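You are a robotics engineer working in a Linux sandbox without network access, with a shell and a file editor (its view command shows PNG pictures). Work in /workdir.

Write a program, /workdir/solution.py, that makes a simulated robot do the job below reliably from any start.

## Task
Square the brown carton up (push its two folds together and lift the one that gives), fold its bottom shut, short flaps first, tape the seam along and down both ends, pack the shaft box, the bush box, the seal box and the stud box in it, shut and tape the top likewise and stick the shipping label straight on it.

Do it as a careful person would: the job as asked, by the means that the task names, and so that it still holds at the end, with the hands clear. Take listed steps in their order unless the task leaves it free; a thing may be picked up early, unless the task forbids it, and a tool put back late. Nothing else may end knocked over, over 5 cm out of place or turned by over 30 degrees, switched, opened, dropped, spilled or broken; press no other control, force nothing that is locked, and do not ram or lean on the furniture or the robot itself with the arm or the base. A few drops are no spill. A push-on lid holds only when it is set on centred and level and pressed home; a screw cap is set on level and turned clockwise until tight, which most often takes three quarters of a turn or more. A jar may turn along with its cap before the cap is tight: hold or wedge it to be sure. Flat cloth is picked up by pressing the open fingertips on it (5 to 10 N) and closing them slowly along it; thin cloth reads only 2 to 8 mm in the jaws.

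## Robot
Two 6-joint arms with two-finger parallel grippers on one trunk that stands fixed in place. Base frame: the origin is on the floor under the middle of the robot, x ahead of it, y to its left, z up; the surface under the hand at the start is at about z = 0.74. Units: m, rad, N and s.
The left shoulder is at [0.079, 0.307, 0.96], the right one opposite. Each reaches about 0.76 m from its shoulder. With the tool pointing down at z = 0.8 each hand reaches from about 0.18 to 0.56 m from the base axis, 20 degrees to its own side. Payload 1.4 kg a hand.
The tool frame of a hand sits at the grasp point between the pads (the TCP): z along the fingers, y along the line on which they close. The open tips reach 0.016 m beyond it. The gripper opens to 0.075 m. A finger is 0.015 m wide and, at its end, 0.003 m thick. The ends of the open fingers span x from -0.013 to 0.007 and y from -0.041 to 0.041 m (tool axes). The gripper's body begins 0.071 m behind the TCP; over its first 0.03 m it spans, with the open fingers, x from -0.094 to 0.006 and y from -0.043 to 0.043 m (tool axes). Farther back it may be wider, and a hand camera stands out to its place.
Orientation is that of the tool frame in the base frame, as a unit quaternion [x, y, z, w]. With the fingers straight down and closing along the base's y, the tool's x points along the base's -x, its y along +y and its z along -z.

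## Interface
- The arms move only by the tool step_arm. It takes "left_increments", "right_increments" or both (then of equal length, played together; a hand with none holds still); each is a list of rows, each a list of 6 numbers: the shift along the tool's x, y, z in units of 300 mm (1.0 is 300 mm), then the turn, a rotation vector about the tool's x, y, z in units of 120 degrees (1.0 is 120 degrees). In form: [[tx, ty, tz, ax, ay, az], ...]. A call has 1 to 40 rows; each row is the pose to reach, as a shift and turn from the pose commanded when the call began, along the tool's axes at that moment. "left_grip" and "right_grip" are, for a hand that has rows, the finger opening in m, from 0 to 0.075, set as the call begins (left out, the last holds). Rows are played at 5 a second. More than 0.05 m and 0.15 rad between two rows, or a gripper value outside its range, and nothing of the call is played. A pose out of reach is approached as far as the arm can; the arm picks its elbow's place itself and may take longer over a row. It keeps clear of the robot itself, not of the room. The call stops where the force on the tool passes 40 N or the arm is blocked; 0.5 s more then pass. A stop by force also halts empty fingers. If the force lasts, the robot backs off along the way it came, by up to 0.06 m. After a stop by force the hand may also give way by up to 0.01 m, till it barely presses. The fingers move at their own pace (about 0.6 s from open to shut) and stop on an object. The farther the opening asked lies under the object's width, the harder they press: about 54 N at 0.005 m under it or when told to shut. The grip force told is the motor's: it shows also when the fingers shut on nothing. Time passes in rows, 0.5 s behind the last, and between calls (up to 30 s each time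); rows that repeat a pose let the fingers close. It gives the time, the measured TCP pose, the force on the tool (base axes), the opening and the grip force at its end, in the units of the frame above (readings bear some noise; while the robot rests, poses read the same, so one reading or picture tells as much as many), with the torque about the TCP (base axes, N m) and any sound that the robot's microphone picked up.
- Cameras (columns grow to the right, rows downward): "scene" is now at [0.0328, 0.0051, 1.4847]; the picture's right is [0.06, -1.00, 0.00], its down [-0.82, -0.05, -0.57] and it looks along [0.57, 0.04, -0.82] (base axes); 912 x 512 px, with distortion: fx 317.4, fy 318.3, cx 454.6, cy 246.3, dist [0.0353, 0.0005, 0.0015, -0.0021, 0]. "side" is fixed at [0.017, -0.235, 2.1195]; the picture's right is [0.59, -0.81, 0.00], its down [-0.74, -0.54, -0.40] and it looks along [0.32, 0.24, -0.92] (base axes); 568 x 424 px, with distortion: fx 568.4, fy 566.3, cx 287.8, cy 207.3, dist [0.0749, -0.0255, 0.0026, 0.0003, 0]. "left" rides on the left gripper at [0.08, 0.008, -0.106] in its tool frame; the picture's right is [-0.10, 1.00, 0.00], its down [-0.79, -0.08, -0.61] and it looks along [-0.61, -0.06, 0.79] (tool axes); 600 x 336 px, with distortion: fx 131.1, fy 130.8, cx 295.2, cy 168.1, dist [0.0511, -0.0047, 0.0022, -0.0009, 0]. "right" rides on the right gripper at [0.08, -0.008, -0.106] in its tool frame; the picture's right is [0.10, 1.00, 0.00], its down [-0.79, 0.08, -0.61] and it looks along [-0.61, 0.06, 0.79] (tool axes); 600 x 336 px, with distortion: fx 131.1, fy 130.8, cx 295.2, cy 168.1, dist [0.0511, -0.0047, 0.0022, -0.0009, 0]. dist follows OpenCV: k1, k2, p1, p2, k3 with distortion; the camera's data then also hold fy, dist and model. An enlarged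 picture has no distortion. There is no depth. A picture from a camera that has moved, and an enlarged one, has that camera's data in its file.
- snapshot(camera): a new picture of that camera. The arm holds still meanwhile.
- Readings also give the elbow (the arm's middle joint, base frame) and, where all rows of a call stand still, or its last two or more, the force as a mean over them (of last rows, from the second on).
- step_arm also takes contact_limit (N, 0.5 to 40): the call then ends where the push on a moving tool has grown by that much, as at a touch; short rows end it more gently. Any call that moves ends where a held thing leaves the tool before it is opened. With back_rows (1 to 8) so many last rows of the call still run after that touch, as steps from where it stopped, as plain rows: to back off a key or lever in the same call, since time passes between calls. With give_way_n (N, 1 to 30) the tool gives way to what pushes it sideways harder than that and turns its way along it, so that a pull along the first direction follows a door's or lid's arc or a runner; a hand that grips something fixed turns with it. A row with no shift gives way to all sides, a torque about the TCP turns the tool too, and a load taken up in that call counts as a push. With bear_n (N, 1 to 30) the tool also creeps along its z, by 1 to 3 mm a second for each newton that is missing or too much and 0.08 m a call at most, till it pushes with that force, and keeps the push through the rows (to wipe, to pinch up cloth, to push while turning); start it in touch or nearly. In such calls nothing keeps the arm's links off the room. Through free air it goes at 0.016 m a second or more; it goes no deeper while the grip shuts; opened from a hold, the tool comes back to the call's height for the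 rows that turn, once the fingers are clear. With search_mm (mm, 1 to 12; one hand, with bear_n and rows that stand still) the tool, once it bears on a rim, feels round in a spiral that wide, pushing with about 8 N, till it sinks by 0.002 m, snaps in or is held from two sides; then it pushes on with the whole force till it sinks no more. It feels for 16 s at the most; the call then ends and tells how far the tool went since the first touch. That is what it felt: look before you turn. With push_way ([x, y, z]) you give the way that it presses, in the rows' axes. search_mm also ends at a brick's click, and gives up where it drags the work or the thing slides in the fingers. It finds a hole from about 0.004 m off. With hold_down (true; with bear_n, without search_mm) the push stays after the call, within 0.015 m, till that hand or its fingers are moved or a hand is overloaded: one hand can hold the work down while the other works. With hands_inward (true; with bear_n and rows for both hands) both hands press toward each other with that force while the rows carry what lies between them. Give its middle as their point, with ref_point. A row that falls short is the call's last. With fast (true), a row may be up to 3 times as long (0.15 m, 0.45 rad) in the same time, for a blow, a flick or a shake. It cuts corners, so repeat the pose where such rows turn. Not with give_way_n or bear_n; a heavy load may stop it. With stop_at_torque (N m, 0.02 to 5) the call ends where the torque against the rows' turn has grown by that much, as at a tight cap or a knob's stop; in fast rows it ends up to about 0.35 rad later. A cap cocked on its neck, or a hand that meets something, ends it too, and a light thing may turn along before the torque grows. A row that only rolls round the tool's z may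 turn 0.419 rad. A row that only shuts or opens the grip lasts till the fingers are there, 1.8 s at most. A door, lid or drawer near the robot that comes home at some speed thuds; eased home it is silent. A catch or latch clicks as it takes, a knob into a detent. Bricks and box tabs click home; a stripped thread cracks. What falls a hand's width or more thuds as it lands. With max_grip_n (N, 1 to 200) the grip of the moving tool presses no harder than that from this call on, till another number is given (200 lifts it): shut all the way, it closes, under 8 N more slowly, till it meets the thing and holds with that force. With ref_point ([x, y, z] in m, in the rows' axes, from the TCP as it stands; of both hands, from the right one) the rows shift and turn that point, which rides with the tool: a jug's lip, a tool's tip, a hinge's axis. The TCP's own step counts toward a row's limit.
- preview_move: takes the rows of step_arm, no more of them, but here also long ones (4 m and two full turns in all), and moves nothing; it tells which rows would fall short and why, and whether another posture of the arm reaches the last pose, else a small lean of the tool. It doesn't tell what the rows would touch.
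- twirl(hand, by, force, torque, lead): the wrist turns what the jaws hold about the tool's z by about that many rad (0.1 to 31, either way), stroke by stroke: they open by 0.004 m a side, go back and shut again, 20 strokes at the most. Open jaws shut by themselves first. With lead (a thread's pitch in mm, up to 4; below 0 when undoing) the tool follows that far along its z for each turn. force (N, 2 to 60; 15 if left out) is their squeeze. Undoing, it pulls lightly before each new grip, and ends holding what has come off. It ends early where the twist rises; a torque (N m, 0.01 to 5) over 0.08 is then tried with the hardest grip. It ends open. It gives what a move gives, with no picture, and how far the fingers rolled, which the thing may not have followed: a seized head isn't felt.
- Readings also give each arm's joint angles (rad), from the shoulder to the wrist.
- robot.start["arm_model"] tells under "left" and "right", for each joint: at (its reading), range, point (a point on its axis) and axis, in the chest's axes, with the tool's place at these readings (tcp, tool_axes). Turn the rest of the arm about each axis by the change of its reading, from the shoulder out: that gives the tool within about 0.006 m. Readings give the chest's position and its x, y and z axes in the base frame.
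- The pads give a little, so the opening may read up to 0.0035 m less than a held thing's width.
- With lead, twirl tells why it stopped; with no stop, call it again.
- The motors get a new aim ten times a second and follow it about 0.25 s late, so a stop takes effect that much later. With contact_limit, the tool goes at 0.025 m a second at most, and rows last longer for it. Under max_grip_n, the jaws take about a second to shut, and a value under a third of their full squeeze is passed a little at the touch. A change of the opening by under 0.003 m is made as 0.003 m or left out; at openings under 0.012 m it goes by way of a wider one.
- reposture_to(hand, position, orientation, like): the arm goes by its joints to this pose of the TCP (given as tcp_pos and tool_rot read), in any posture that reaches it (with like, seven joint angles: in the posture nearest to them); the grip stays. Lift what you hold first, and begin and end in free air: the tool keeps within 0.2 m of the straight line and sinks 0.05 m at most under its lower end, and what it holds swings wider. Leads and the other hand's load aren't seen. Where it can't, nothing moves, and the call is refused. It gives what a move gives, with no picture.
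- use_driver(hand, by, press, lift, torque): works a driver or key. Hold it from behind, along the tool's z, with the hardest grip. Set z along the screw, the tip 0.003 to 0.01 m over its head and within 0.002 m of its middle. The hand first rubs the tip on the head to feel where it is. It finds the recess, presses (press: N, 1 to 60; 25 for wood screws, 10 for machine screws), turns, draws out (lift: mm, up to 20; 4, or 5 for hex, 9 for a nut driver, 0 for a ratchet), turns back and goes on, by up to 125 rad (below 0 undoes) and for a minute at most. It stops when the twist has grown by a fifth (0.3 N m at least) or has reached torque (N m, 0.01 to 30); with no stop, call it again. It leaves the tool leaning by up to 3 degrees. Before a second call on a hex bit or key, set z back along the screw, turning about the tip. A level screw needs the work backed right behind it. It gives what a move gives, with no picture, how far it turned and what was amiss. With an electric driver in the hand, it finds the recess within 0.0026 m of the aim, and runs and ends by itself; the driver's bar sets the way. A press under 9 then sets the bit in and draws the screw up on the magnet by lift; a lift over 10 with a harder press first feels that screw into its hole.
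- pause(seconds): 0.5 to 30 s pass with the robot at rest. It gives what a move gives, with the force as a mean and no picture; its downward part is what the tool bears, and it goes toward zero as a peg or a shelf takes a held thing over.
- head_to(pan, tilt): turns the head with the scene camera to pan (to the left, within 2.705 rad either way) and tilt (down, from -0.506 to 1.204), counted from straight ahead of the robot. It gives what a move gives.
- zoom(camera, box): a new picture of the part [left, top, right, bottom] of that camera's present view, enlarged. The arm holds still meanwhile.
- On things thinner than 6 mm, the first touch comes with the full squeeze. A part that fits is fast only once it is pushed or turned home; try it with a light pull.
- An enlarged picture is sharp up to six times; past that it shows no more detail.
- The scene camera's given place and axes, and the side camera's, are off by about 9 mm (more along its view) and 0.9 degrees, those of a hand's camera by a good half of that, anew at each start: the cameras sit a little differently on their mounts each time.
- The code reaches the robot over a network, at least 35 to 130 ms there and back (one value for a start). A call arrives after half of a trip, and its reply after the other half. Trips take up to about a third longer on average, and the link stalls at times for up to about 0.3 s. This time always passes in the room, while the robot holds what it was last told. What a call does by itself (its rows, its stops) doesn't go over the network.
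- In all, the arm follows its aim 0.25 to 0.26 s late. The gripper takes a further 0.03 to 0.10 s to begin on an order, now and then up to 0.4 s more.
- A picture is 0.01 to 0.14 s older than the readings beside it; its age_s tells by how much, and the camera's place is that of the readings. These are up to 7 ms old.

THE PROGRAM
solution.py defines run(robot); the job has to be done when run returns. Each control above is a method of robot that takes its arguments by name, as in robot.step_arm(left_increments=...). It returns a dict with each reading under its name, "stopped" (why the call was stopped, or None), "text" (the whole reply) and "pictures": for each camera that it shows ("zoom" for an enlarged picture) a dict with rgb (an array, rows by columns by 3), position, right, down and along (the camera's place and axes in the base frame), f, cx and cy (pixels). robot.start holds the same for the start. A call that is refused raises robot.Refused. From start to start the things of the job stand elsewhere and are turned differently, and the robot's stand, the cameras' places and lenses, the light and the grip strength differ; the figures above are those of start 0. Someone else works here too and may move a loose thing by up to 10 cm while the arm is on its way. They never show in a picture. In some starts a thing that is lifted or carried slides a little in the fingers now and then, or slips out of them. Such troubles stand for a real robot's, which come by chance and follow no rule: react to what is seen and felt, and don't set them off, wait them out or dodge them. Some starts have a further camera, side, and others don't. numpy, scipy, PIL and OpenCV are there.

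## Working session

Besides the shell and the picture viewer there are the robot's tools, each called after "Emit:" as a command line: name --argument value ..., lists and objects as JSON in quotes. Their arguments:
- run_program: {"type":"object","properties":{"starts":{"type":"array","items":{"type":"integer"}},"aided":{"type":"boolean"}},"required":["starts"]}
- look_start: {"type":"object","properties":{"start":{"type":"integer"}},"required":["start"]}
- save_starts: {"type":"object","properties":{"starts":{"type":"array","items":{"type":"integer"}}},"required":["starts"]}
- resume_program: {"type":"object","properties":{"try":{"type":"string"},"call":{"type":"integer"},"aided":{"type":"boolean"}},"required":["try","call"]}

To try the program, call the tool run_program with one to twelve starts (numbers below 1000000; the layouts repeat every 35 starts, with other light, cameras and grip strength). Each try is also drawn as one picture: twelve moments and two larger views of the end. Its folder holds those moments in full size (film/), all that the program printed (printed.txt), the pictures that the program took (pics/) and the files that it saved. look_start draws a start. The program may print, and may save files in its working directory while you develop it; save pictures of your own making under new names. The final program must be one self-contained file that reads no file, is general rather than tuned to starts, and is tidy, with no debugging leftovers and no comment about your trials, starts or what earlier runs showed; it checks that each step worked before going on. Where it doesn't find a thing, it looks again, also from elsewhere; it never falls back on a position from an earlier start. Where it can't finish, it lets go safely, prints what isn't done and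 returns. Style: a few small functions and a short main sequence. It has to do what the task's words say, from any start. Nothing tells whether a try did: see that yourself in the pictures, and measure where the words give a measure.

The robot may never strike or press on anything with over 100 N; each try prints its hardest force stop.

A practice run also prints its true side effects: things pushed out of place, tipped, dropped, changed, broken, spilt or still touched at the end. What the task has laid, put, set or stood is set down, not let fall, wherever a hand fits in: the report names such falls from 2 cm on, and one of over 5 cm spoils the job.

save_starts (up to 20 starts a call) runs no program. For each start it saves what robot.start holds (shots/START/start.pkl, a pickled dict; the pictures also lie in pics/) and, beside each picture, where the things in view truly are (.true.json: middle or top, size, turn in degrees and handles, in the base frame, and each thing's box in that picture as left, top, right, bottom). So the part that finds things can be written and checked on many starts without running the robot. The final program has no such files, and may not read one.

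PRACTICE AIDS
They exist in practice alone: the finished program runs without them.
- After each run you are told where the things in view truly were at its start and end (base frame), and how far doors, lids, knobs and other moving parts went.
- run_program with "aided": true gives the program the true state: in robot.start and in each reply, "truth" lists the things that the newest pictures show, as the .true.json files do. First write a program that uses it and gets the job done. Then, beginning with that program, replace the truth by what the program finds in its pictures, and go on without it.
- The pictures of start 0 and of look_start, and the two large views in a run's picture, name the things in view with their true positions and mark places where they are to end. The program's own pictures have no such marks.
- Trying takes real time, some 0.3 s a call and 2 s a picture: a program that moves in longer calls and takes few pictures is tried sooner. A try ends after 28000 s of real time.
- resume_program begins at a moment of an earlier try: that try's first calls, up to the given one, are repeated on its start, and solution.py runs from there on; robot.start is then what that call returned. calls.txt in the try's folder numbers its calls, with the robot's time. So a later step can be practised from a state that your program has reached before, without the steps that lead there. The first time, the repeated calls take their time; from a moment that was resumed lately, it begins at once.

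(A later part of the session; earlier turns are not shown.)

```bash
cd /workdir && cat src/e_job.py | tail -c +29001 | head -c 29500
```

```text
    spare, azimuth = highest((-155, -145, -135, -125, -115), room)
    return min(spare, rig.rate('right', right, ('carton', *ignore))), azimuth


def bend_long_flaps(rig, C, end, angles):
    """Bends one long flap down after the other, and the other hand keeps the carton from sliding away."""
    def on(hand, angle, out=0.003, up=0.068):
        return long_flap(C, end, hand, angle, out, azimuth, up)

    azimuth = long_flap_azimuth(rig, C, end)[1]
    for hand in HANDS[::-1]:
        rig.travel(hand, on(hand, angles[hand], 0.035), 0.04 * (hand == 'right'))
    rig.track({'right': on('right', angles['right'], 0.015, 0.04)}, cap=3)
    brace = 'right', on('right', angles['right'], 0, 0.04), 0
    for hand in HANDS:
        rig.slacken(hand)
        rig.track({hand: on(hand, angles[hand], 0.015)}, cap=3)
        bend(rig, on, {hand: (angles[hand] - 5, 88)}, 7, 4.5, brace)
        brace = hand, on(hand, 88), 11
        rig.slacken(hand)
        rig.move({hand: pushing(hand, on(hand, 88), -11 * Z)}, 0.012)
    rig.call('pause', seconds=4)
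    rig.move({hand: [on(hand, a) for a in (75, 62, 50)] + [on(hand, 35, 0.05)] for hand in HANDS}, 0.02)


def fold_long_flaps(rig, end):
    """Turns the carton to where it is taped, and bends its long flaps until they stay half shut."""
    for tries in range(4):
        C = find_carton(rig)
        if rig.flaps['far'] < 25 or not near(C, rig.places[end + ' taping'], 0.045, 15):
            C = swing_to(rig, end, rig.places[end + ' taping'])
        if min(rig.flaps['far'], rig.flaps['near']) > 40:
            return note(rig, 'carton', C, end + ' ajar')
        if tries < 3:
            bend_long_flaps(rig, C, end, {'left': rig.flaps['far'], 'right': rig.flaps['near']})
            rig.retire()
    raise Trouble('the long flaps would not stay down')


# ---------------------------------------------------------------- taping

def gun_on(C, end, along, up, tilt):
    """The right hand's pose with the roller's middle at this place on the seam's plane."""
    R = turn(X, tilt) @ np.column_stack([-Z, -Y, -X])
    return C @ pose([0, along, CREASE[end] + 0.0035 + up] - R @ ROLLER, R) @ TAPING_GRASP


def press_on(C, end, across, along, R, up=0.0):
    return C @ tip([across, along, CREASE[end] + 0.0035 + up], R)


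# The fingertips grip only while they stand within some 40 degrees of square to the card.
FIRST_HOLD = (0, 0.088, aim(-90, 34))
STROKE = ((-0.165, -0.06, -3), (-0.162, 0.035, -3), (0, 0.012, -25), (0.12, 0.012, -48), (0.152, 0.018, -48),
          (0.137, -0.065, -48), (0.15, -0.06, -20))


def side_hold(rig, C, end):
    """The room that the left hand has while the gun goes down the left end, and how it best holds the carton then."""
    def room(hold):
        left = arm_balls('left', joints('left', press_on(C, end, *hold)), hand_balls(0))
        return min(0.015, clearance(left, [], arm)[0] - 0.028, clearance(left, [], gun)[0]) - 0.07 * hold[1]

    q = np.array([joints('right', gun_on(C, end, *at)) for at in STROKE[2:]])
    arm, gun = (arm_balls('right', q, balls).reshape(-1, 4) for balls in (hand_balls(0.022), balls_of('gun', np.linalg.inv(TAPING_GRASP))))
    holds = [(0.06, along, aim(*angles)) for along in (0, 0.04, 0.08)
             for angles in ((-90, 25, -22), (-90, 15, -28), (-110, 28, -18), (-135, 33, -8), (-160, 34, 0))]
    holds = [hold for hold in holds if rig.rate('left', [press_on(C, end, *hold, up) for up in (0, 0.05)], ('carton', *BOXES)) > 0.01]
    return highest(holds, room)


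def taping_place(rig, end, station):
    def score(C):
        ignore = ('carton', 'table', 'gun') + tuple(BOXES)
        hold = press_on(C, end, *FIRST_HOLD)
        spare = min(0.025, standing_room(rig, C, 0.1),
                    rig.rate('right', [gun_on(C, end, *at) for at in STROKE], ignore, 0.022, balls_of('gun', np.linalg.inv(TAPING_GRASP))),
                    0.2 * pinch_hold(end, 1, [(C, 0)])[0], rig.rate('left', [pushing('left', hold, -14 * Z), moved(hold, 0.085 * Z)], ignore, 0.055))
        if spare < -0.005:
            return spare
        return min(spare, long_flap_azimuth(rig, C, end, ignore)[0], side_hold(rig, C, end)[0]) + 0.1 * spare + 0.002 * (1 - gap(C, station)[1])

    return best(spots(np.arange(0.36, 0.52, 0.03), np.arange(-0.09, 0.07, 0.03), (45, 53, 60, 67)), score, -0.005)


def hold_down(rig, C, end, hold, stages, push):
    """Presses on the top with both left fingers, through stages of height and opening, and gives the hand's pose."""
    rig.travel('left', press_on(C, end, *hold, stages[0][0]), stages[0][1])
    for up, opening in stages[1:]:
        rig.track({'left': press_on(C, end, *hold, up)}, cap=12, grip={'left': opening})
    rig.move({'left': pushing('left', press_on(C, end, *hold, 0.003), C[:3, :3] @ push)}, 0.01)
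    log('hold', tip_of(rig.at('left'))[2] - C[2, 3] - CREASE[end] - 0.0035, rig.force('left'), flaps(truth(rig)))
    return press_on(C, end, *hold, 0.003)


class Stroke:
    """The roller's run over the carton; what it touches and what the camera sees tell how far off the readings are."""

    def __init__(self, rig, C, end):
        self.rig, self.C, self.end = rig, C, end
        self.error, self.doubt = np.zeros(3), 0.015 ** 2 * np.eye(3)
        self.sag, self.pull, self.across, self.brace = np.zeros(6), np.zeros(3), 0.0, None

    def seam(self):
        return moved(self.C, (CREASE[self.end] + 0.0035) * Z)

    def place(self):
        """Where the roller's middle is, across, along and above the seam."""
        return put(np.linalg.inv(self.seam()), put(self.rig.at('right') @ np.linalg.inv(TAPING_GRASP), ROLLER) + self.error)

    def learn(self, ways, point):
        """Takes in that the roller's middle lies level with the point in each of these ways."""
        ways = np.atleast_2d(ways)
        self.doubt += 0.004 ** 2 * np.eye(3)
        gain = self.doubt @ ways.T @ np.linalg.inv(ways @ self.doubt @ ways.T + 0.002 ** 2 * np.eye(len(ways)))
        self.error += gain @ ways @ (point - put(self.seam(), self.place()))
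        self.doubt -= gain @ ways @ self.doubt

    def sight(self, least=0.42):
        found = find_roller(self.rig, put(self.seam(), self.place()), least)
        if found is not None:
            self.learn(*found)

    def roll(self, along, up, tilt, push=(0, 0), tries=1, step=0.01):
        """Runs the roller to this place, pushing along and up with these forces and pulling as the tape asks.

        The left hand, if it braces the carton, takes up half of the push along."""
        free, R = np.r_[0, push] == 0, self.C[:3, :3]
        T = moved(gun_on(self.C, self.end, along, up, tilt), self.across * R[:, 0] - self.error)
        gun, q = T @ np.linalg.inv(TAPING_GRASP), joints('right', T)
        J = R.T @ jacobian('right', q, put(gun, ROLLER))
        for _ in range(tries):
            self.pull *= free
            lead = J.T @ (self.pull + np.r_[0, push]) / STIFFNESS + lead_for('right', T, 4.5 * Z, put(gun, [0.03, 0, 0.029]))
            goals = {'right': tool('right', q + lead + self.sag)}
            if self.brace is not None:
                goals['left'] = pushing('left', self.brace, R @ [0, 1.5 - push[0] / 2, -14])
            self.rig.insist(goals, step)
            miss = free * ([self.across, along, up] - self.place())
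            self.pull = np.clip(self.pull + 0.7 * np.linalg.solve(J / STIFFNESS @ J.T, miss), -9, 9)
            log('roll', (along, up, tilt), push, roller_report(self.rig, self.C, self.end), 'est', (self.place() * 1000).round(), 'pull', self.pull.round(1), self.rig.heard[-12:])
            if np.linalg.norm(miss) < 0.004:
                break
        return T

    def settle(self, *at):
        """Goes to a place in free air and learns how far the arm sags there."""
        T = self.roll(*at, step=0.02)
        self.sag += 0.8 * (joints('right', T) - joints('right', self.rig.at('right')))
        self.pull = np.zeros(3)

    def touch(self, along, up, tilt, push):
        """Bears on the carton and learns where its face is."""
        self.roll(along, up, tilt, push)
        k = 1 if push[0] else 2
        if abs(self.place()[k] - (along, up)[k - 1]) > 0.028:
            raise Trouble('the roller missed the carton')
        self.doubt += 0.008 ** 2 * np.outer(self.C[:3, k], self.C[:3, k])
        self.learn(self.C[:3, k], put(self.seam(), [0, along, up]))
        self.roll(along, self.place()[2] if k == 1 else up, tilt, push)


WALL = LENGTH + 0.0145   # where the roller's middle is as it bears on an end wall


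def bring_gun(rig, end):
    """Holds the long flaps down with the left hand and brings the gun over the carton's right end."""
    take_gun(rig, TAPING_GRASP)
    C = find_carton(rig, end + ' ajar')
    hold_down(rig, C, end, FIRST_HOLD, ((0.085, 0.075), (0.048, 0.075), (0.036, 0.062), (0.025, 0.053), (0.014, 0.048), (0.005, 0.042)), [0, -3, -14])
    C = find_held_carton(rig, end + ' shut')
    rig.travel('right', gun_on(C, end, -0.15, 0.05, -3), step=0.035)
    return Stroke(rig, C, end)


def tape_right_end(rig, stroke):
    """Rolls up the right end, and again a little aside if the tape is not heard to unwind."""
    for stroke.across in (0.005, 0.016, -0.008):
        stroke.settle(-0.16, 0.03, -3)
        stroke.sight()
        stroke.roll(-0.163, -0.064, -3, tries=2, step=0.02)
        stroke.touch(-WALL, -0.064, -3, (7, 0))
        for up in (-0.04, -0.016):
            stroke.roll(-WALL, up, -3, (7, 0))
        if 'rip' in rig.heard:
            break
        stroke.pull = np.zeros(3)
        stroke.roll(-0.16, -0.016, -3)
    stroke.across = 0.0
    stroke.roll(-WALL, 0.028, -3, tries=3)
    stroke.sight()
    stroke.roll(-0.109, 0.028, -3, tries=4)


def tape_seam(rig, stroke):
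    """Rolls along the seam; half way the left hand makes room and holds the carton by its far flap."""
    stroke.touch(-0.109, 0.0125, -3, (0, -7))
    stroke.sight()
    for along, tilt in ((-0.08, -6), (-0.05, -10), (-0.02, -15)):
        stroke.roll(along, 0.0125, tilt, (0, -7))
    rig.shift(left=0.05 * Z)
    stroke.brace = hold_down(rig, stroke.C, stroke.end, side_hold(rig, stroke.C, stroke.end)[1], ((0.04, 0), (0.01, 0)), [0, 1.5, -14])
    stroke.C = find_held_carton(rig, stroke.end + ' shut')
    for along, tilt in ((0.02, -28), (0.05, -40), (0.08, -48)):
        stroke.sight(0.62)
        stroke.roll(along, 0.0125, tilt, (0, -7))
    stroke.touch(0.09, 0.0125, -48, (0, -7))
    stroke.sight(0.62)
    stroke.roll(0.113, 0.0125, -48, (0, -7), tries=2)


def tape_left_end(rig, stroke):
    """Rolls down the left end and tips the gun until its blade is heard to cut."""
    stroke.across = -0.006
    stroke.roll(0.152, 0.018, -48, tries=3)
    stroke.roll(0.15, -0.013, -48, tries=3)
    stroke.touch(WALL, -0.013, -48, (-7, 0))
    stroke.C, rig.heard = find_held_carton(rig, stroke.end + ' shut'), ''
    stroke.roll(WALL, -0.04, -48, (-7, 0), tries=2)
    for tilt, force in ((-20, 5), (-14, 8), (-8, 9)):
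        stroke.roll(WALL, -0.064, -48, (-7, 0), tries=2)
        stroke.roll(WALL, -0.064, tilt, (-force, 0))
        if 'snap' in rig.heard:
            return
    log('NOT CUT')


def lay_tape(rig, end):
    """Lays one strip up the right end, along the seam and down the left end, and cuts it."""
    stroke, rig.heard = persist(rig, lambda: bring_gun(rig, end)), ''
    tape_right_end(rig, stroke)
    tape_seam(rig, stroke)
    log('seam', rig.heard.count('rip'), rig.heard.count('snap'))
    tape_left_end(rig, stroke)
    stroke.pull = np.zeros(3)
    stroke.roll(0.15, -0.06, -25, step=0.015)
    stroke.brace = None
    rig.shift(left=0.05 * Z)
    rig.retire('left')
    stroke.roll(0.165, -0.055, -25, step=0.015)
    stroke.roll(0.17, 0.04, -35, step=0.02)
    log('taped', rig.heard.count('rip'), rig.heard.count('snap'), flaps(truth(rig)))


def tape(rig, end):
    lay_tape(rig, end)
    park_gun(rig)
    if not is_taped(rig, end):
        raise Trouble('the tape did not stay on all the way')


def slide_shut(rig, shape, goal, serves):
    """Slides the taped carton toward the goal until its place serves."""
    height, back = (2 * WIDTH + 0.003, -0.03) if shape == 'tipped' else (CREASE[shape.split()[0]] + 0.003, -0.06)
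    points = {hand: [[x, y * SIGN[hand], height] for x, y in ((0, 0.1), (back, 0.095), (back, 0.06), (back, 0.03))] for hand in HANDS}
    for tries in range(5):
        C = find_carton(rig, shape)
        if serves(C, tries):
            return C
        drag(rig, C, goal, points, 7 + 2 * (shape == 'top shut'))
    raise Trouble('the carton could not be slid into place')


def turn_taped(rig, number, before, after):
    """Brings the carton, taped at the bottom, to the station and turns it by a quarter."""
    goal = rig.places['station']
    start = slide_shut(rig, before, goal, lambda C, tries: turn_plan(rig, number, C, goal)[0] > 0.001 - 0.003 * tries or near(C, goal, 0.012, 4))
    turn_over(rig, number, start, before, after)


# ---------------------------------------------------------------- the boxes

def box_grasp(name, azimuth, lean, along=0.0):
    return pose([along, 0, max(0.021, BOXES[name][2] - 0.016)], aim(azimuth, lean))


def work_space(rig):
    """The blocks that the carton will sweep and the balls of the left hand, as far as they come near the table."""
    F, S, A, B, T = (rig.places[name] for name in ('carton', 'squaring', 'station', 'bench', 'bottom taping'))
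    blocks = [flat_room(between(F, S, s)) for s in (0, 0.5, 1)]
    blocks += [block(between(C, T, s), [-0.115, -0.15, 0], [0.115, 0.15, 0.2]) for s in (0, 0.5, 1) for C in (A, B)]
    blocks += [block(S, [-0.145, 0, 0], [0.145, 0.19, 0.2]), block(A, [-0.16, -0.15, 0], [0.16, 0.15, 0.2]),
               block(B, [0, -0.3, 0], [0.45, 0.17, 0.2])]
    poses = [at_fold(S, 'left', LEFT_FOLD + out * Y, lean) for out in (0, 0.03) for lean in (45, 62)]
    for number, start in ((1, S), (2, A), (3, A)):
        roll = turn_plan(rig, number, start, A, tuple(BOXES))[1].get('left', -60)
        poses += [clamp(C, 'left', p, a + roll, out) for C, p, a in quarter_turn(number, start, A) for out in (0, 0.03)]
    balls = arm_balls('left', np.array([joints('left', T) for T in poses]), hand_balls(0.04)).reshape(-1, 4) + [0, 0, 0, 0.018]
    return blocks, balls[balls[:, 2] - balls[:, 3] < TABLE + 0.05]


def stands_clear(name, place, space):
    return clearance(balls_of(name, place)[None], *space)[0]


def box_grasps(rig, name, place, leans=(0, 15, -15, 30, 45), along=0.0, least=0.003):
    """Those of the grasps with these leans that the arm can make at this place of the box, the best first."""
    grasps = [pose(R=turn(Z, flip)) @ box_grasp(name, 0, lean, along) for lean in leans for flip in (0, 180)]
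    opening = min(0.075, BOXES[name][1] + 0.03)
    rated = [(rig.rate('left', [moved(place @ G, up * Z) for up in (0.005, 0.065)], (name,), opening), G) for G in grasps]
    return [G for spare, G in sorted(rated, key=lambda pair: -min(pair[0], 0.008)) if spare > least]


def packing_grasps(rig, name, place, least=0.003):
    return box_grasps(rig, name, place, PACKING[name][2:3], PACKING[name][3], least)


def is_free(rig, name, place, room):
    balls = balls_of(name, moved(place, 0.005 * Z))
    return on_table(rig, balls) > min(0.02, on_table(rig, balls_of(name, rig.places[name]))) and clearance(balls[None], rig.obstacles((name, 'table')))[0] > room


def carry_box(rig, name, space):
    """Takes a box to the nearest free place outside the space, if possible lying so that it can be packed from there."""
    B = rig.places[name]
    grasps = box_grasps(rig, name, B)
    places = spots(np.arange(0.2, 0.66, 0.025), np.arange(0.25, 0.74, 0.025), (0, -30, 30, -60, -90)) if grasps else []
    places = sorted((T for T in places if stands_clear(name, T, space) > 0.004), key=lambda T: gap(T, B)[0])
    for ready in (True, False):
        for place in places:
            if is_free(rig, name, place, 0.022) and (not ready or packing_grasps(rig, name, place, 0.007)):
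                for G in grasps:
                    P = place @ pose(R=turn(Z, 180 * (G[0, 0] > 0)))
                    if rig.rate('left', [moved(P @ G, up * Z) for up in (0.005, 0.065)], (name,), 0.075) > 0.004:
                        if pick(rig, 'left', name, G, BOXES[name][1], 15):
                            set_down(rig, 'left', P)
                        return True
    return False


def slide_box(rig, name, place, T):
    """Slides a box to the place with the fingertips, whose pose is T, on its top."""
    end = place @ np.linalg.inv(rig.places[name]) @ T
    slide(rig, {'left': [between(T, end, share) for share in (0, 0.2, 0.45, 0.7, 1)]}, 6, 5)


def pull_box(rig, name, space):
    """Slides a box that the jaws cannot take to where they can, or else out of the space."""
    B = rig.places[name]
    away = unit((B[:3, 3] - shoulder('left')) * [1, 1, 0])
    azimuth = np.degrees(np.arctan2(away[1], away[0]))
    edge = (0.013 - np.array(BOXES[name]) / 2) * np.clip(2 * away @ B[:3, :3], -1, 1)
    touches = [tip(put(B, share * edge + BOXES[name][2] * Z) + 0.005 * away * (roll == 0), aim(azimuth + skew, lean, roll=roll))
               for share in (0, 0.5, 1) for roll in (0, 90, -90) for skew in (0, -25, 25) for lean in (15, 25, 31, 37, 0, -12)]
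    T = best(touches, lambda T: min(0.008, rig.rate('left', [moved(T, up * Z) for up in (0.005, 0.025)], (name,))), -1)
    places = [moved(B, -distance * turn(Z, way) @ away) for distance in (0.04, 0.07, 0.1, 0.14, 0.18) for way in (0, -25, 25, -50, 50, -75, 75, -100, 100, -140, 140, 180)]
    places = [P for P in places if rig.rate('left', moved(T, 0.01 * Z), (name,)) > -0.004 and all(is_free(rig, name, between(B, P, s), 0.012 * s - 0.004) for s in (0.3, 0.6, 1))
              and rig.rate('left', moved(P @ np.linalg.inv(B) @ T, 0.01 * Z), (name,)) > 0.004]
    for serves in (lambda P: stands_clear(name, P, space) > 0.01 and packing_grasps(rig, name, P, 0.008),
                   lambda P: box_grasps(rig, name, P, least=0.008) and not box_grasps(rig, name, B),
                   lambda P: stands_clear(name, P, space) > 0.015 > stands_clear(name, B, space)):
        place = next(filter(serves, places), None)
        if place is not None:
            slide_box(rig, name, place, T)
            return True
    return False


def shift_box(rig, name, space):
    """Moves a box out of the space and within reach, or else a neighbour that hinders this; False if nothing can be moved."""
    if carry_box(rig, name, space) or pull_box(rig, name, space):
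        return True
    for side in (0.1, 0.19):
        zone = [block(flat(*rig.places[name][:2, 3], 0), [-0.19, -0.1, 0], [0.1, side, 0.1])]
        neighbours = [other for other in BOXES if other != name and other in rig.blocks and stands_clear(other, rig.places[other], (zone, None)) < 0]
        if any(way(rig, other, (space[0] + zone, space[1])) for way in (carry_box, pull_box) for other in neighbours):
            return True
    return False


def clear_boxes(rig, zone, space):
    """Moves the boxes that stand in the zone to outside the space, but for those that cannot be moved yet."""
    for _ in range(10):
        names = [name for name in BOXES if stands_clear(name, find(rig, name), zone) < -0.004]
        names.sort(key=lambda name: (not box_grasps(rig, name, rig.places[name]), -BOXES[name][2]))
        if not any(persist(rig, lambda: shift_box(rig, name, space)) for name in names):
            return log('left in the way', [(name, stands_clear(name, rig.places[name], zone)) for name in names])
    raise Trouble('the boxes could not be moved out of the way')


def place_flat(rig):
    """Slides the flat carton to where it can be squared, and moves the boxes out of the way."""
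    goal = rig.places['squaring'] @ pose(-RUN_UP)
    least = min(0.004, rate_squaring(rig, rig.places['squaring'], rig.places['station']) - 0.001)
    for tries in range(5):
        C, space = find_tube(rig)[0], work_space(rig)
        if gap(C, goal)[0] < 0.025 + 0.005 * tries and rate_squaring(rig, C @ pose(RUN_UP), rig.places['station']) > least - 0.003 * tries ** 2:
            clear_boxes(rig, space, space)
            return find_tube(rig)[0]
        clear_boxes(rig, (space[0][:3], None), space)
        drag(rig, C, goal, {'left': [[0, 0.04, 0.01]], 'right': [[0, -0.2, 0.01], [0, -0.15, 0.01]]}, 6)
        rig.retire('right')
    raise Trouble('the flat carton could not be slid into place')


# For each box: its place across and along the carton, the hand's lean and where along the box it grips.
PACKING = {'shaft box': (0.035, -0.062, 32, -0.004), 'bush box': (-0.036, -0.074, 32, -0.012),
           'seal box': (0.035, 0.036, -8, 0.006), 'stud box': (-0.036, 0.03, -5, 0.014)}


def take_box(rig, name):
    for _ in range(6):
        grasps = packing_grasps(rig, name, find(rig, name))
        if grasps and pick(rig, 'left', name, grasps[0], BOXES[name][1], 15):
            return
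        if not grasps and not shift_box(rig, name, ([block(rig.places['carton'], [-0.11, -0.3, 0], [0.11, 0.16, 0.2])], None)):
            break
    raise Trouble(f'the {name} could not be taken')


def inside(C, name, x, y, z, side, pitch=0):
    """The left hand that holds a box at this place in the carton, tilted across and along it."""
    return C @ pose([x, y, z], turn(Y, -side) @ turn(X, -pitch) @ turn(Z, -90)) @ box_grasp(name, 0, *PACKING[name][2:])


def lower_box(rig, C, name):
    """Lowers the box into the carton, tilted as far as the arm's reach asks for, and leaves it there."""
    across, along, lean, _ = PACKING[name]
    above, pitch = (along + 0.01, 0) if lean > 0 else (along, 20)

    def tilted(x, y, z, pitch=0):
        return best([inside(C, name, x, y, z, side, pitch) for side in (0, 8, 15, 22)], lambda T: min(0.2, margin('left', T)), -0.1)

    way = [tilted(x * across, above, z, share * pitch) for x, z, share in ((0, 0.215, 1), (0, 0.14, 0.75), (0.35, 0.075, 0.6), (1, 0.045, 0.6))]
    rig.travel('left', way[0], step=0.03)
    try:
        rig.track({'left': way}, cap=5)
        rig.track({'left': tilted(across, along, 0.018, 0.2 * pitch)}, cap=4)
        rig.move({'left': moved(rig.told['left'], -0.013 * Z)}, 0.006)
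        release(rig, 'left', C @ flat(across, along, -90, 0.007), 0.012)
    except Slipped as slip:
        print(slip)
    height = rig.at('left')[2, 3]
    rig.insist({'left': [T for T in (tilted(across, along, 0.05, 0.6 * pitch), way[2], way[1]) if T[2, 3] > height] + way[:1]}, 0.025)


def pack(rig, name):
    """Puts a box into the carton; if it is then not seen in there, it is looked for on the table."""
    rig.retire('right')
    for _ in range(3):
        find_carton(rig, 'top open')
        C = on_bench(rig, 'top')
        persist(rig, lambda: (take_box(rig, name), lower_box(rig, C, name)))
        rig.blocks.pop(name, None)
        if is_packed(rig, C, name):
            return
    raise Trouble(f'the {name} is not in the carton')


# ---------------------------------------------------------------- the label

def label_grasp(pitch, skew, roll, along=-0.044, up=0.0, opening=0.0):
    """The jaws, one above the other, with the lower fingertip at this place in the label's frame."""
    return tip([along, 0, up] + opening / 2 * turn(Y, pitch) @ Z, turn(Y, pitch) @ turn(Z, skew) @ aim(0, 90, roll=roll))


def label_gap(pitch):
    """How far the lower fingertip goes below the label's free end, and the opening that keeps the upper one above it."""
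    below = 0.015 * np.tan(np.radians(pitch)) + 0.014
    return below, min(0.075, (below + 0.014) / np.cos(np.radians(pitch)))


def before_label(pitch, skew, roll, along, up=0.0):
    below, opening = label_gap(pitch)
    return label_grasp(pitch, skew, roll, along, up - below, opening)


def label_ways(rig):
    """The pitches, skews and rolls at which the right hand can take the label, the flattest first."""
    def reaches(way):
        poses = [F @ before_label(*way, *at) for at in ((-0.078, 0), (-0.04, 0), (-0.06, 0.07))]
        return rig.rate('right', poses, ('feeder', 'carton'), label_gap(way[0])[1]) > 0.005 and rig.allows('right', F @ before_label(*way, -0.08))

    F = rig.places['label']
    ways = (next(filter(reaches, ((pitch, skew, roll) for pitch in range(10, 61, 5))), None) for skew in range(-45, 46, 15) for roll in (90, -90))
    return sorted(filter(None, ways), key=awkwardness)


def awkwardness(way):
    return max(way[0], 20) + 0.2 * abs(way[1])


def sticking_aim(rig, P, T, least):
    """How the left hand can press on the label at its place P while the right one holds it with the pose T; None if it cannot."""
    if rig.rate('right', [T, moved(T, 0.07 * Z), moved(T, -0.04 * P[:3, 0])], ('carton',), 0.01) > least:
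        for R in (aim(azimuth, lean) for azimuth in (-40, -70, -10) for lean in (25, 45)):
            presses = [tip(put(P, [x, 0, 0.02]), R) for x in (0.045, 0.01, -0.045)]
            if rig.rate('left', presses, ('carton',)) > least and apart(presses[:2], [T]) > 0.008:
                return R
    return None


def label_plan(rig, C, ways, least):
    """The first of the ways that serves for this place of the carton, the label's place, the pitch for laying it and the left hand's aim."""
    for way in ways if standing_room(rig, C, 0.1) > least else ():
        for slope in (30, 40):
            for P in (C @ flat(side * 0.045, 0, yaw, CREASE['top'] + 0.0035) for side in (-1, 1) for yaw in (90, -90)):
                R = sticking_aim(rig, P, P @ label_grasp(slope, *way[1:], up=0.008), least)
                if R is not None:
                    return way, P, slope, R
    return None


def place_for_label(rig):
    """Slides the finished carton to where the label can be put on, and gives the plan for that."""
    def cost(C, least):
        plan = label_plan(rig, C, ways, least)
        return awkwardness(plan[0]) if plan else 200

    ways = label_ways(rig)
    ease, goal = highest(FINISHING, lambda C: -cost(C, 0.012))
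    C = slide_shut(rig, 'top shut', goal, lambda C, tries: cost(C, 0.008 - 0.003 * tries) < min(199, 8 + 6 * tries - ease))
    return next(filter(None, (label_plan(rig, C, ways, least) for least in (0.008, 0.002, -0.004))))


def take_label(rig, *way):
    """Feels for the feeder's wall with the lower fingertip, shuts the jaws on the label clear of the feeder's lip and peels it off."""
    F, (below, opening) = find_label(rig), label_gap(way[0])
    rig.travel('right', F @ before_label(*way, -0.078, below + 0.025), opening)
    rig.track({'right': [F @ before_label(*way, *at) for at in ((-0.078, below), (-0.078, 0), (-0.078, 0), (-0.052, 0))]}, cap=3, step=0.008)
    rig.move({'right': moved(rig.told['right'], 0.032 * F[:3, 0])}, 0.005)
    wall = put(np.linalg.inv(F), put(rig.at('right') @ np.linalg.inv(before_label(*way, 0)), 0 * X))[0]
    log('wall', wall)
    for share in (1, 0.65, 0.3):
        rig.track({'right': F @ label_grasp(*way, wall - 0.0175, -below * share, opening * share)}, cap=3, tries=2, step=0.006, grip={'right': opening * share})
    rig.move({'right': moved(rig.told['right'], (F @ (label_grasp(*way, up=0.002) - label_grasp(*way, up=-0.3 * below, opening=0.3 * opening)))[:3, 3])},
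             0.004, grip={'right': 0}, wait=5, max_grip_n=30)
    rig.insist({'right': moved(rig.told['right'], 0.1 * Z)}, 0.012)


def hold_label(rig, P, way):
    """Lays the label on its place P, drawing back so that it cannot buckle, until the camera sees it lie straight; gives where it lies."""
    stages, aimed = ((0.01, 0.1), (-0.015, 0.065), (-0.032, 0.035), (-0.044, 0.014)), P
    rig.load['right'] = np.array([[0, 0, 0.04, 0.035]])
    rig.travel('right', P @ label_grasp(*way, *stages[0]), step=0.025)
    rig.load['right'] = NOTHING
    for tries in range(4):
        rig.track({'right': [aimed @ label_grasp(*way, *at) for at in stages]}, cap=3, step=0.012)
        lies = find_laid_label(rig, P)
        if lies is not None:
            if near(lies, P, 0.008 + 0.005 * tries, 2.5 + tries):
                return lies
            aimed = P @ between(np.eye(4), np.linalg.inv(lies) @ P, 0.8) @ np.linalg.inv(P) @ aimed
        rig.move({'right': [moved(rig.told['right'], (along + 0.044) * P[:3, 0] + (up - 0.014) * Z) for along, up in stages[::-1]]}, 0.015)
    raise Trouble('the label could not be laid straight')


def press_label(rig, P, R, places):
    """Presses the label on with the left fingertip, spot by spot; the fingertip stays on the last."""
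    rows = []
    for x in places:
        T = tip(put(P, [x, 0, 0]), R)
        rows += [moved(T, 0.015 * Z), T, pushing('left', T, -6 * Z), pushing('left', T, -6.1 * Z), T, moved(T, 0.015 * Z)]
    rig.move({'left': rows[:-2]}, 0.012)


def stick_label(rig):
    rig.retire()
    (pitch, skew, roll), P, slope, R = place_for_label(rig)
    log('label plan', pitch, skew, roll, P[:3, 3], yaw_of(P), slope)
    rig.retire()
    if label_waits(rig):
        take_label(rig, pitch, skew, roll)
    lies = hold_label(rig, P, (slope, skew, roll))
    rig.travel('left', tip(put(P, [0.045, 0, 0.03]), R), 0)
    press_label(rig, lies, R, (0.045, 0.025, 0.008))
    rig.grip('right', 0.012)
    rig.move({'right': [moved(rig.told['right'], 0.004 * Z - 0.04 * P[:3, 0]), moved(rig.told['right'], 0.05 * Z - 0.06 * P[:3, 0])]}, 0.008)
    rig.retire('right')
    rig.shift(left=0.015 * Z)
    press_label(rig, lies, R, (-0.012, -0.03, -0.047))
    rig.shift(left=0.05 * Z)
    rig.retire('left')
    rig.places['l
```

```bash
cd /workdir && cat src/e_job.py | tail -c +58501; cat src/c_things.py; cat src/b_rig.py
```

```text
abel'] = P


def check_label(rig):
    lies = find_laid_label(rig, rig.places['label'])
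    if lies is None or not near(lies, rig.places['label'], 0.03, 8):
        raise Trouble('the label does not sit straight on the carton')


STEPS = (
    ('looking over the table', survey),
    ('readying the tape gun', ready_gun),
    ('clearing the table', lambda rig: (choose_places(rig), place_flat(rig))),
    ('squaring the carton', square_up),
    ('turning it bottom up', turn_bottom_up),
    ('folding the short bottom flaps', lambda rig: fold_short_flaps(rig, 'bottom')),
    ('folding the long bottom flaps', lambda rig: fold_long_flaps(rig, 'bottom')),
    ('taping the bottom', lambda rig: tape(rig, 'bottom')),
    ('tipping it over', lambda rig: turn_taped(rig, 2, 'bottom shut', 'tipped')),
    ('standing it upright', lambda rig: turn_taped(rig, 3, 'tipped', 'top open')),
    *((f'packing the {name}', lambda rig, name=name: pack(rig, name)) for name in BOXES),
    ('folding the short top flaps', lambda rig: fold_short_flaps(rig, 'top')),
    ('folding the long top flaps', lambda rig: fold_long_flaps(rig, 'top')),
    ('taping the top', lambda rig: tape(rig, 'top')),
    ('putting the tape gun back', return_gun),
    ('sticking the label on', stick_label),
    ('checking the label', check_label),
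)


def let_go(rig):
    """Sets down what a hand still holds where it was taken from, and takes the hands aside."""
    try:
        for hand, name in list(rig.holds.items()):
            set_down(rig, hand, rig.places[name])
        rig.withdraw()
    except (Trouble, rig.robot.Refused) as trouble:
        print(f'The hands could not be taken clear: {trouble}.')


def attempt(rig, step):
    """Does a step; after trouble the hands are taken aside and it is begun anew, twice at the most."""
    for _ in range(2):
        try:
            return step(rig)
        except Trouble as trouble:
            print(f'Once more: {trouble}.')
            log('RETRY', rig.n, trouble, shot(rig, f'retry{rig.n}'))
            let_go(rig)
    return step(rig)


def run(robot):
    rig = Rig(robot)
    for number, (_, step) in enumerate(STEPS):
        try:
            attempt(rig, step)
        except (Trouble, robot.Refused) as trouble:
            print(f'Gave up: {trouble}. Not done: ' + ', '.join(name for name, _ in STEPS[number:]) + '.')
            return let_go(rig)
    print('The carton is packed, taped and labelled.')


# ---------------------------------------------------------------- the things

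# The carton's frame lies on the table under the middle of its walls, x across it and y along its seam.
LENGTH, WIDTH, DEPTH, FLAP = 0.122, 0.087, 0.0505, 0.086   # half sizes of the walls, and a flap's length
CREASE = {'bottom': FLAP + 2 * DEPTH, 'top': 2 * DEPTH + 0.002}   # height of the long creases with that end up
BOXES = {'shaft box': (0.096, 0.052, 0.05), 'bush box': (0.072, 0.046, 0.034),
         'seal box': (0.056, 0.05, 0.026), 'stud box': (0.084, 0.032, 0.028)}
SHAPES = {name: [([-a / 2, -b / 2, 0], [a / 2, b / 2, c])] for name, (a, b, c) in BOXES.items()}
SHAPES.update({
    'gun': [([-0.154, -0.03, 0.01], [-0.02, -0.004, 0.048]), ([-0.02, -0.05, 0], [0.096, 0.063, 0.058]),
            ([0.09, -0.064, 0], [0.154, -0.015, 0.058])],
    'feeder': [([-0.087, -0.069, 0], [0.069, 0.069, 0.083])],
    'tipped': [([-0.137, -0.125, 0], [0.137, 0.125, 0.178])]})
for end, height in CREASE.items():
    walls = ([-0.09, -0.125, 0], [0.09, 0.125, height + 0.003])
    SHAPES[end + ' shut'] = [walls]
    SHAPES[end + ' ajar'] = [(walls[0], [0.09, 0.125, height + 0.06])]
    SHAPES[end + ' open'] = SHAPES[end + ' folded'] = [([-0.09, -0.125, 0], [0.09, 0.125, height + FLAP])]

# The gun's frame lies under its middle as it rests on its side, x from the handle toward the roller.
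ROLLER, HANDLE = np.array([0.141, -0.05, 0.029]), np.array([-0.05, -0.0168, 0.025])
GUN_BALLS = np.vstack([rod([-0.14, -0.0168, 0.029], [-0.03, -0.0168, 0.029], 0.018, 6),
                       rod([0.141, -0.05, 0.013], [0.141, -0.05, 0.045], 0.0125, 3),
                       rod([0.08, -0.03, 0.013], [0.125, -0.04, 0.013], 0.012, 3)]
                      + [rod([0.04 + 0.033 * np.cos(a), 0.0075 + 0.033 * np.sin(a), 0.024],
                             [0.04 + 0.033 * np.cos(a), 0.0075 + 0.033 * np.sin(a), 0.035], 0.024, 2)
                         for a in np.arange(8) * np.pi / 4])


def balls_of(name, T=np.eye(4)):
    """Balls that fill the gun or a box, whose frame is T."""
    if name == 'gun':
        balls = GUN_BALLS
    else:
        a, b, c = BOXES[name]
        balls = np.vstack([rod([0.012 - a / 2, y, z], [a / 2 - 0.012, y, z], 0.013, 4)
                           for y in (0.012 - b / 2, b / 2 - 0.012) for z in (0.013, c - 0.012)])
    return np.c_[put(T, balls[:, :3]), balls[:, 3]]


def note(rig, name, T, shape=None):
    """Keeps where a thing is, for the arms to go round it."""
    rig.places[name] = T
    rig.blocks[name] = [block(T, *corners) for corners in SHAPES[shape or name]]
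    rig.shape = shape or rig.shape
    return T


def note_tube(rig, C, shear):
    """Keeps where the carton lies on its long wall, opened by this angle."""
    reach = 2 * WIDTH * turn(X, -shear) @ -Y
    rig.places['carton'] = C
    rig.blocks['carton'] = [block(C, [-0.137, min(0, reach[1]) - LENGTH, 0], [0.137, max(0, reach[1]) + LENGTH, max(0.014, reach[2] + 0.005)])]
    return C, shear


# ---------------------------------------------------------------- moving

NOTHING = np.zeros((0, 4))


def increments(steps):
    return np.c_[steps[:, :3, 3] / 0.3, Rotation.from_matrix(steps[:, :3, :3]).as_rotvec() / np.radians(120)].tolist()


class Rig:
    """The robot, with what it was last told and what is known of the room."""

    def __init__(self, robot):
        self.robot, self.now = robot, dict(robot.start)
        self.told = {hand: self.at(hand) for hand in HANDS}
        self.lead = {hand: np.zeros(6) for hand in HANDS}
        self.load = {hand: NOTHING for hand in HANDS}
        self.blocks, self.places, self.holds, self.grasps, self.missed, self.heard = {}, {}, {}, {}, {}, ''
        self.mount, self.grey, self.head, self.adrift, self.shape = np.eye(4), np.zeros(3), None, set(HANDS), None

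    def call(self, name, **arguments):
        reply = getattr(self.robot, name)(**arguments)
        self.now.update(reply)
        self.heard += str(reply.get('heard') or '')
        return reply

    def at(self, hand):
        return pose(self.now[hand + '_tcp_pos'], Rotation.from_quat(self.now[hand + '_tool_rot']).as_matrix())

    def opening(self, hand):
        return self.now[hand + '_opening']

    def force(self, hand, point=None):
        """The hand's push, reckoned from how far it lags behind its command."""
        return force_of(hand, self.at(hand), joints(hand, self.told[hand]) - joints(hand, self.at(hand)), point)

    def play(self, rows, grip=None, **options):
        """Runs the hands through their rows of poses; False if they were stopped."""
        count = max(map(len, rows.values()))
        for first in range(0, count, 40):
            arguments = dict(options)
            for hand, poses in rows.items():
                poses = (poses + poses[-1:] * count)[first:min(count, first + 40)]
                arguments[hand + '_increments'] = increments(np.linalg.inv(self.told[hand]) @ np.array(poses))
                if first == 0 and hand in (grip or {}):
                    arguments[hand + '_grip'] = float(grip[hand])
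                self.told[hand] = poses[-1]
            reply = self.call('step_arm', **arguments)
            stopped = reply['stopped'] or any('out of reach' in key for key in reply)
            if stopped:
                self.told.update({hand: self.at(hand) for hand in rows})
                self.adrift = set(HANDS)
            self.check_holds()
            if stopped:
                row = re.search(r'row (\d+)', reply['stopped'] or '')
                done = first + int(row[1]) - 1 if row else count - 1
                self.rest = reply['stopped'] and {hand: (poses + poses[-1:] * count)[done:count] for hand, poses in rows.items()}
                return False
        return True

    def check_holds(self):
        for hand in self.holds:
            if self.opening(hand) < 0.012:
                self.load[hand] = NOTHING
                raise Slipped(self.holds.pop(hand))

    def insist(self, goals, step, grip=None):
        """A move that goes on where a stop has cut it short, as card that slips along the fingers does."""
        return self.move(goals, step, grip) or any(self.rest and self.move(self.rest, 1.5 * step) for _ in range(3))

    def move(self, goals, step=0.025, grip=None, wait=0, **options):
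        """Straight moves through the poses that goals gives for each hand, the hands in step."""
        goals = {hand: [self.told[hand]] + [within(hand, T) for T in np.reshape(poses, (-1, 4, 4))] for hand, poses in goals.items()}
        rows = {hand: [] for hand in goals}
        for legs in zip(*(zip(poses, poses[1:]) for poses in goals.values())):
            count = int(max(max(d / step, a / min(0.12, 6 * step)) for d, a in (gap(*leg) for leg in legs))) + 1
            for hand, leg in zip(goals, legs):
                rows[hand] += [between(*leg, (i + 1) / count) for i in range(count)]
        return self.play({hand: poses + poses[-1:] * wait for hand, poses in rows.items()}, grip, **options)

    def shift(self, step=0.02, **shifts):
        """Moves hands from where they truly are, which ends any push."""
        self.slacken(*shifts)
        self.move({hand: [self.at(hand), moved(self.at(hand), shift)] for hand, shift in shifts.items()}, step)

    def grip(self, hand, opening, force=200):
        self.play({hand: [self.told[hand]] * (3 if force == 200 else 7)}, {hand: opening}, max_grip_n=force)
        return self.opening(hand)

    def level(self, hand, T):
        """The pose T at the height of what the hand bears on."""
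        return moved(T, np.clip(tip_of(self.at(hand))[2] - tip_of(T)[2], -0.02, 0.02) * Z)

    def track(self, goals, cap=8, tries=1, step=0.02, grip=None, push=None):
        """Goes through the poses with the commands leading by the push and by the arms' lag, up to cap newtons more."""
        for poses in zip(*(np.reshape(poses, (-1, 4, 4)) for poses in goals.values())):
            aims = {hand: within(hand, T) for hand, T in zip(goals, poses)}
            for _ in range(tries):
                self.move({hand: leading(hand, T, self.lead[hand] + lead_for(hand, T, (push or {}).get(hand, 0 * Z))) for hand, T in aims.items()}, step, grip)
                for hand, T in aims.items():
                    lead = self.lead[hand] + joints(hand, T) - joints(hand, self.at(hand))
                    self.lead[hand] = lead * min(1, cap / (np.linalg.norm(force_of(hand, T, lead)) + 1e-9))
                if max(gap(self.at(hand), T)[0] for hand, T in aims.items()) < 0.003:
                    break

    def riding(self, hand, opening=None):
        return np.vstack([hand_balls(self.opening(hand) if opening is None else opening), self.load[hand]])

    def obstacles(self, ignore=()):
        return BODY + [b for name, blocks in self.blocks.items() if name not in ignore for b in blocks]

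    def rate(self, hand, poses, ignore=(), opening=0.0, load=NOTHING):
        """Least room to spare over these poses, in m; a tenth of a radian in a joint counts as 0.01, an overlap threefold."""
        q = np.array([joints(hand, T) for T in np.reshape(poses, (-1, 4, 4))])
        spare = 0.1 * min((q - LOW).min(), (HIGH - q).min())
        if spare < -0.012:
            return spare
        room = clearance(arm_balls(hand, q, np.vstack([hand_balls(opening), load])), self.obstacles(ignore)).min()
        return min(spare, room, 3 * room)

    def anchor(self, hand):
        """Tells the hand where it is, since its command is not known exactly after a stop."""
        T = self.at(hand)
        try:
            self.call('reposture_to', hand=hand, position=T[:3, 3].tolist(), orientation=Rotation.from_matrix(T[:3, :3]).as_quat().tolist(),
                      like=list(self.now[hand + '_joint angles']))
        except self.robot.Refused as refusal:
            log('refused', refusal)
            return
        self.told[hand] = T
        self.adrift.discard(hand)

    def slacken(self, *hands):
        """Forgets the lag that these hands have met with."""
        self.lead.update({hand: np.zeros(6) for hand in hands})

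    def allows(self, hand, T):
        """Whether the robot itself lets the hand come to this pose from ahead and above."""
        steps = np.linalg.inv(self.told[hand]) @ np.array([moved(T, [0.1, 0, 0.1]), moved(T, [0.04, 0, 0.04]), T])
        return "robot's body" not in self.robot.preview_move(**{hand + '_increments': increments(steps)})['text']

    def travel(self, hand, goal, opening=None, step=0.04):
        """Goes round everything to the goal."""
        if gap(within(hand, goal), goal)[1] > 0.35:
            raise Trouble('a place is out of reach')
        goal, other = within(hand, goal), HANDS[hand == 'left']
        others = arm_balls(other, joints(other, self.at(other)), self.riding(other))[0]
        riding = np.vstack([self.riding(hand), self.riding(hand, opening)])
        self.slacken(hand)
        for extra in (0, 0.02, 0.04):
            if hand in self.adrift:
                self.anchor(hand)
            blocks = self.obstacles() + [(T, half + extra) for T, half in BODY]
            q, rows = joints(hand, self.told[hand]), []
            for via in route(q, joints(hand, goal), lambda q: clearance(arm_balls(hand, q, riding), blocks, others)):
                probe = chain(hand, np.linspace(q, via, 21))[1]
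                count = int(20 * max(max(d / step, a / 0.13) for d, a in map(gap, probe, probe[1:]))) + 1
                rows += list(chain(hand, np.linspace(q, via, count + 1)[1:])[1]) + [probe[-1]]
                q = via
            if self.play({hand: rows}, None if opening is None else {hand: opening}) or gap(self.at(hand), goal)[0] < 0.015:
                return
        raise Trouble('an arm was stopped on its way')

    def retire(self, *hands):
        """Takes the hands out of the camera's way; False if they were there already."""
        away = {hand: pose([0.2, 0.63 * SIGN[hand], 1.0], aim(55 * SIGN[hand], 8)) for hand in hands or HANDS}
        away = {hand: T for hand, T in away.items() if gap(self.at(hand), T)[0] > 0.03}
        for hand, T in away.items():
            self.travel(hand, T)
        return bool(away)

    def withdraw(self):
        """Lifts both hands off whatever they touch and takes them aside."""
        for hand in HANDS:
            if self.at(hand)[2, 3] < 0.98:
                self.shift(**{hand: 0.05 * Z})
        self.retire()


def highest(options, score):
    """The highest score among the options, and the first option that has it."""
    return max(((score(option), option) for option in options), key=lambda pair: pair[0], default=(-1, None))


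def best(options, score, least=0.002):
    """The option with the highest score, which must be this high at least."""
    top, choice = highest(options, score)
    if top < least:
        raise Trouble('there is no room for the arms')
    return choice


def apart(left, right):
    """Least distance between the arms while the left hand is at any of its poses and the right one at any of its own."""
    balls = [arm_balls(hand, np.array([joints(hand, T) for T in poses]), hand_balls(0.02)) for hand, poses in zip(HANDS, (left, right))]
    return clearance(balls[0], [], balls[1].reshape(-1, 4)).min()
```

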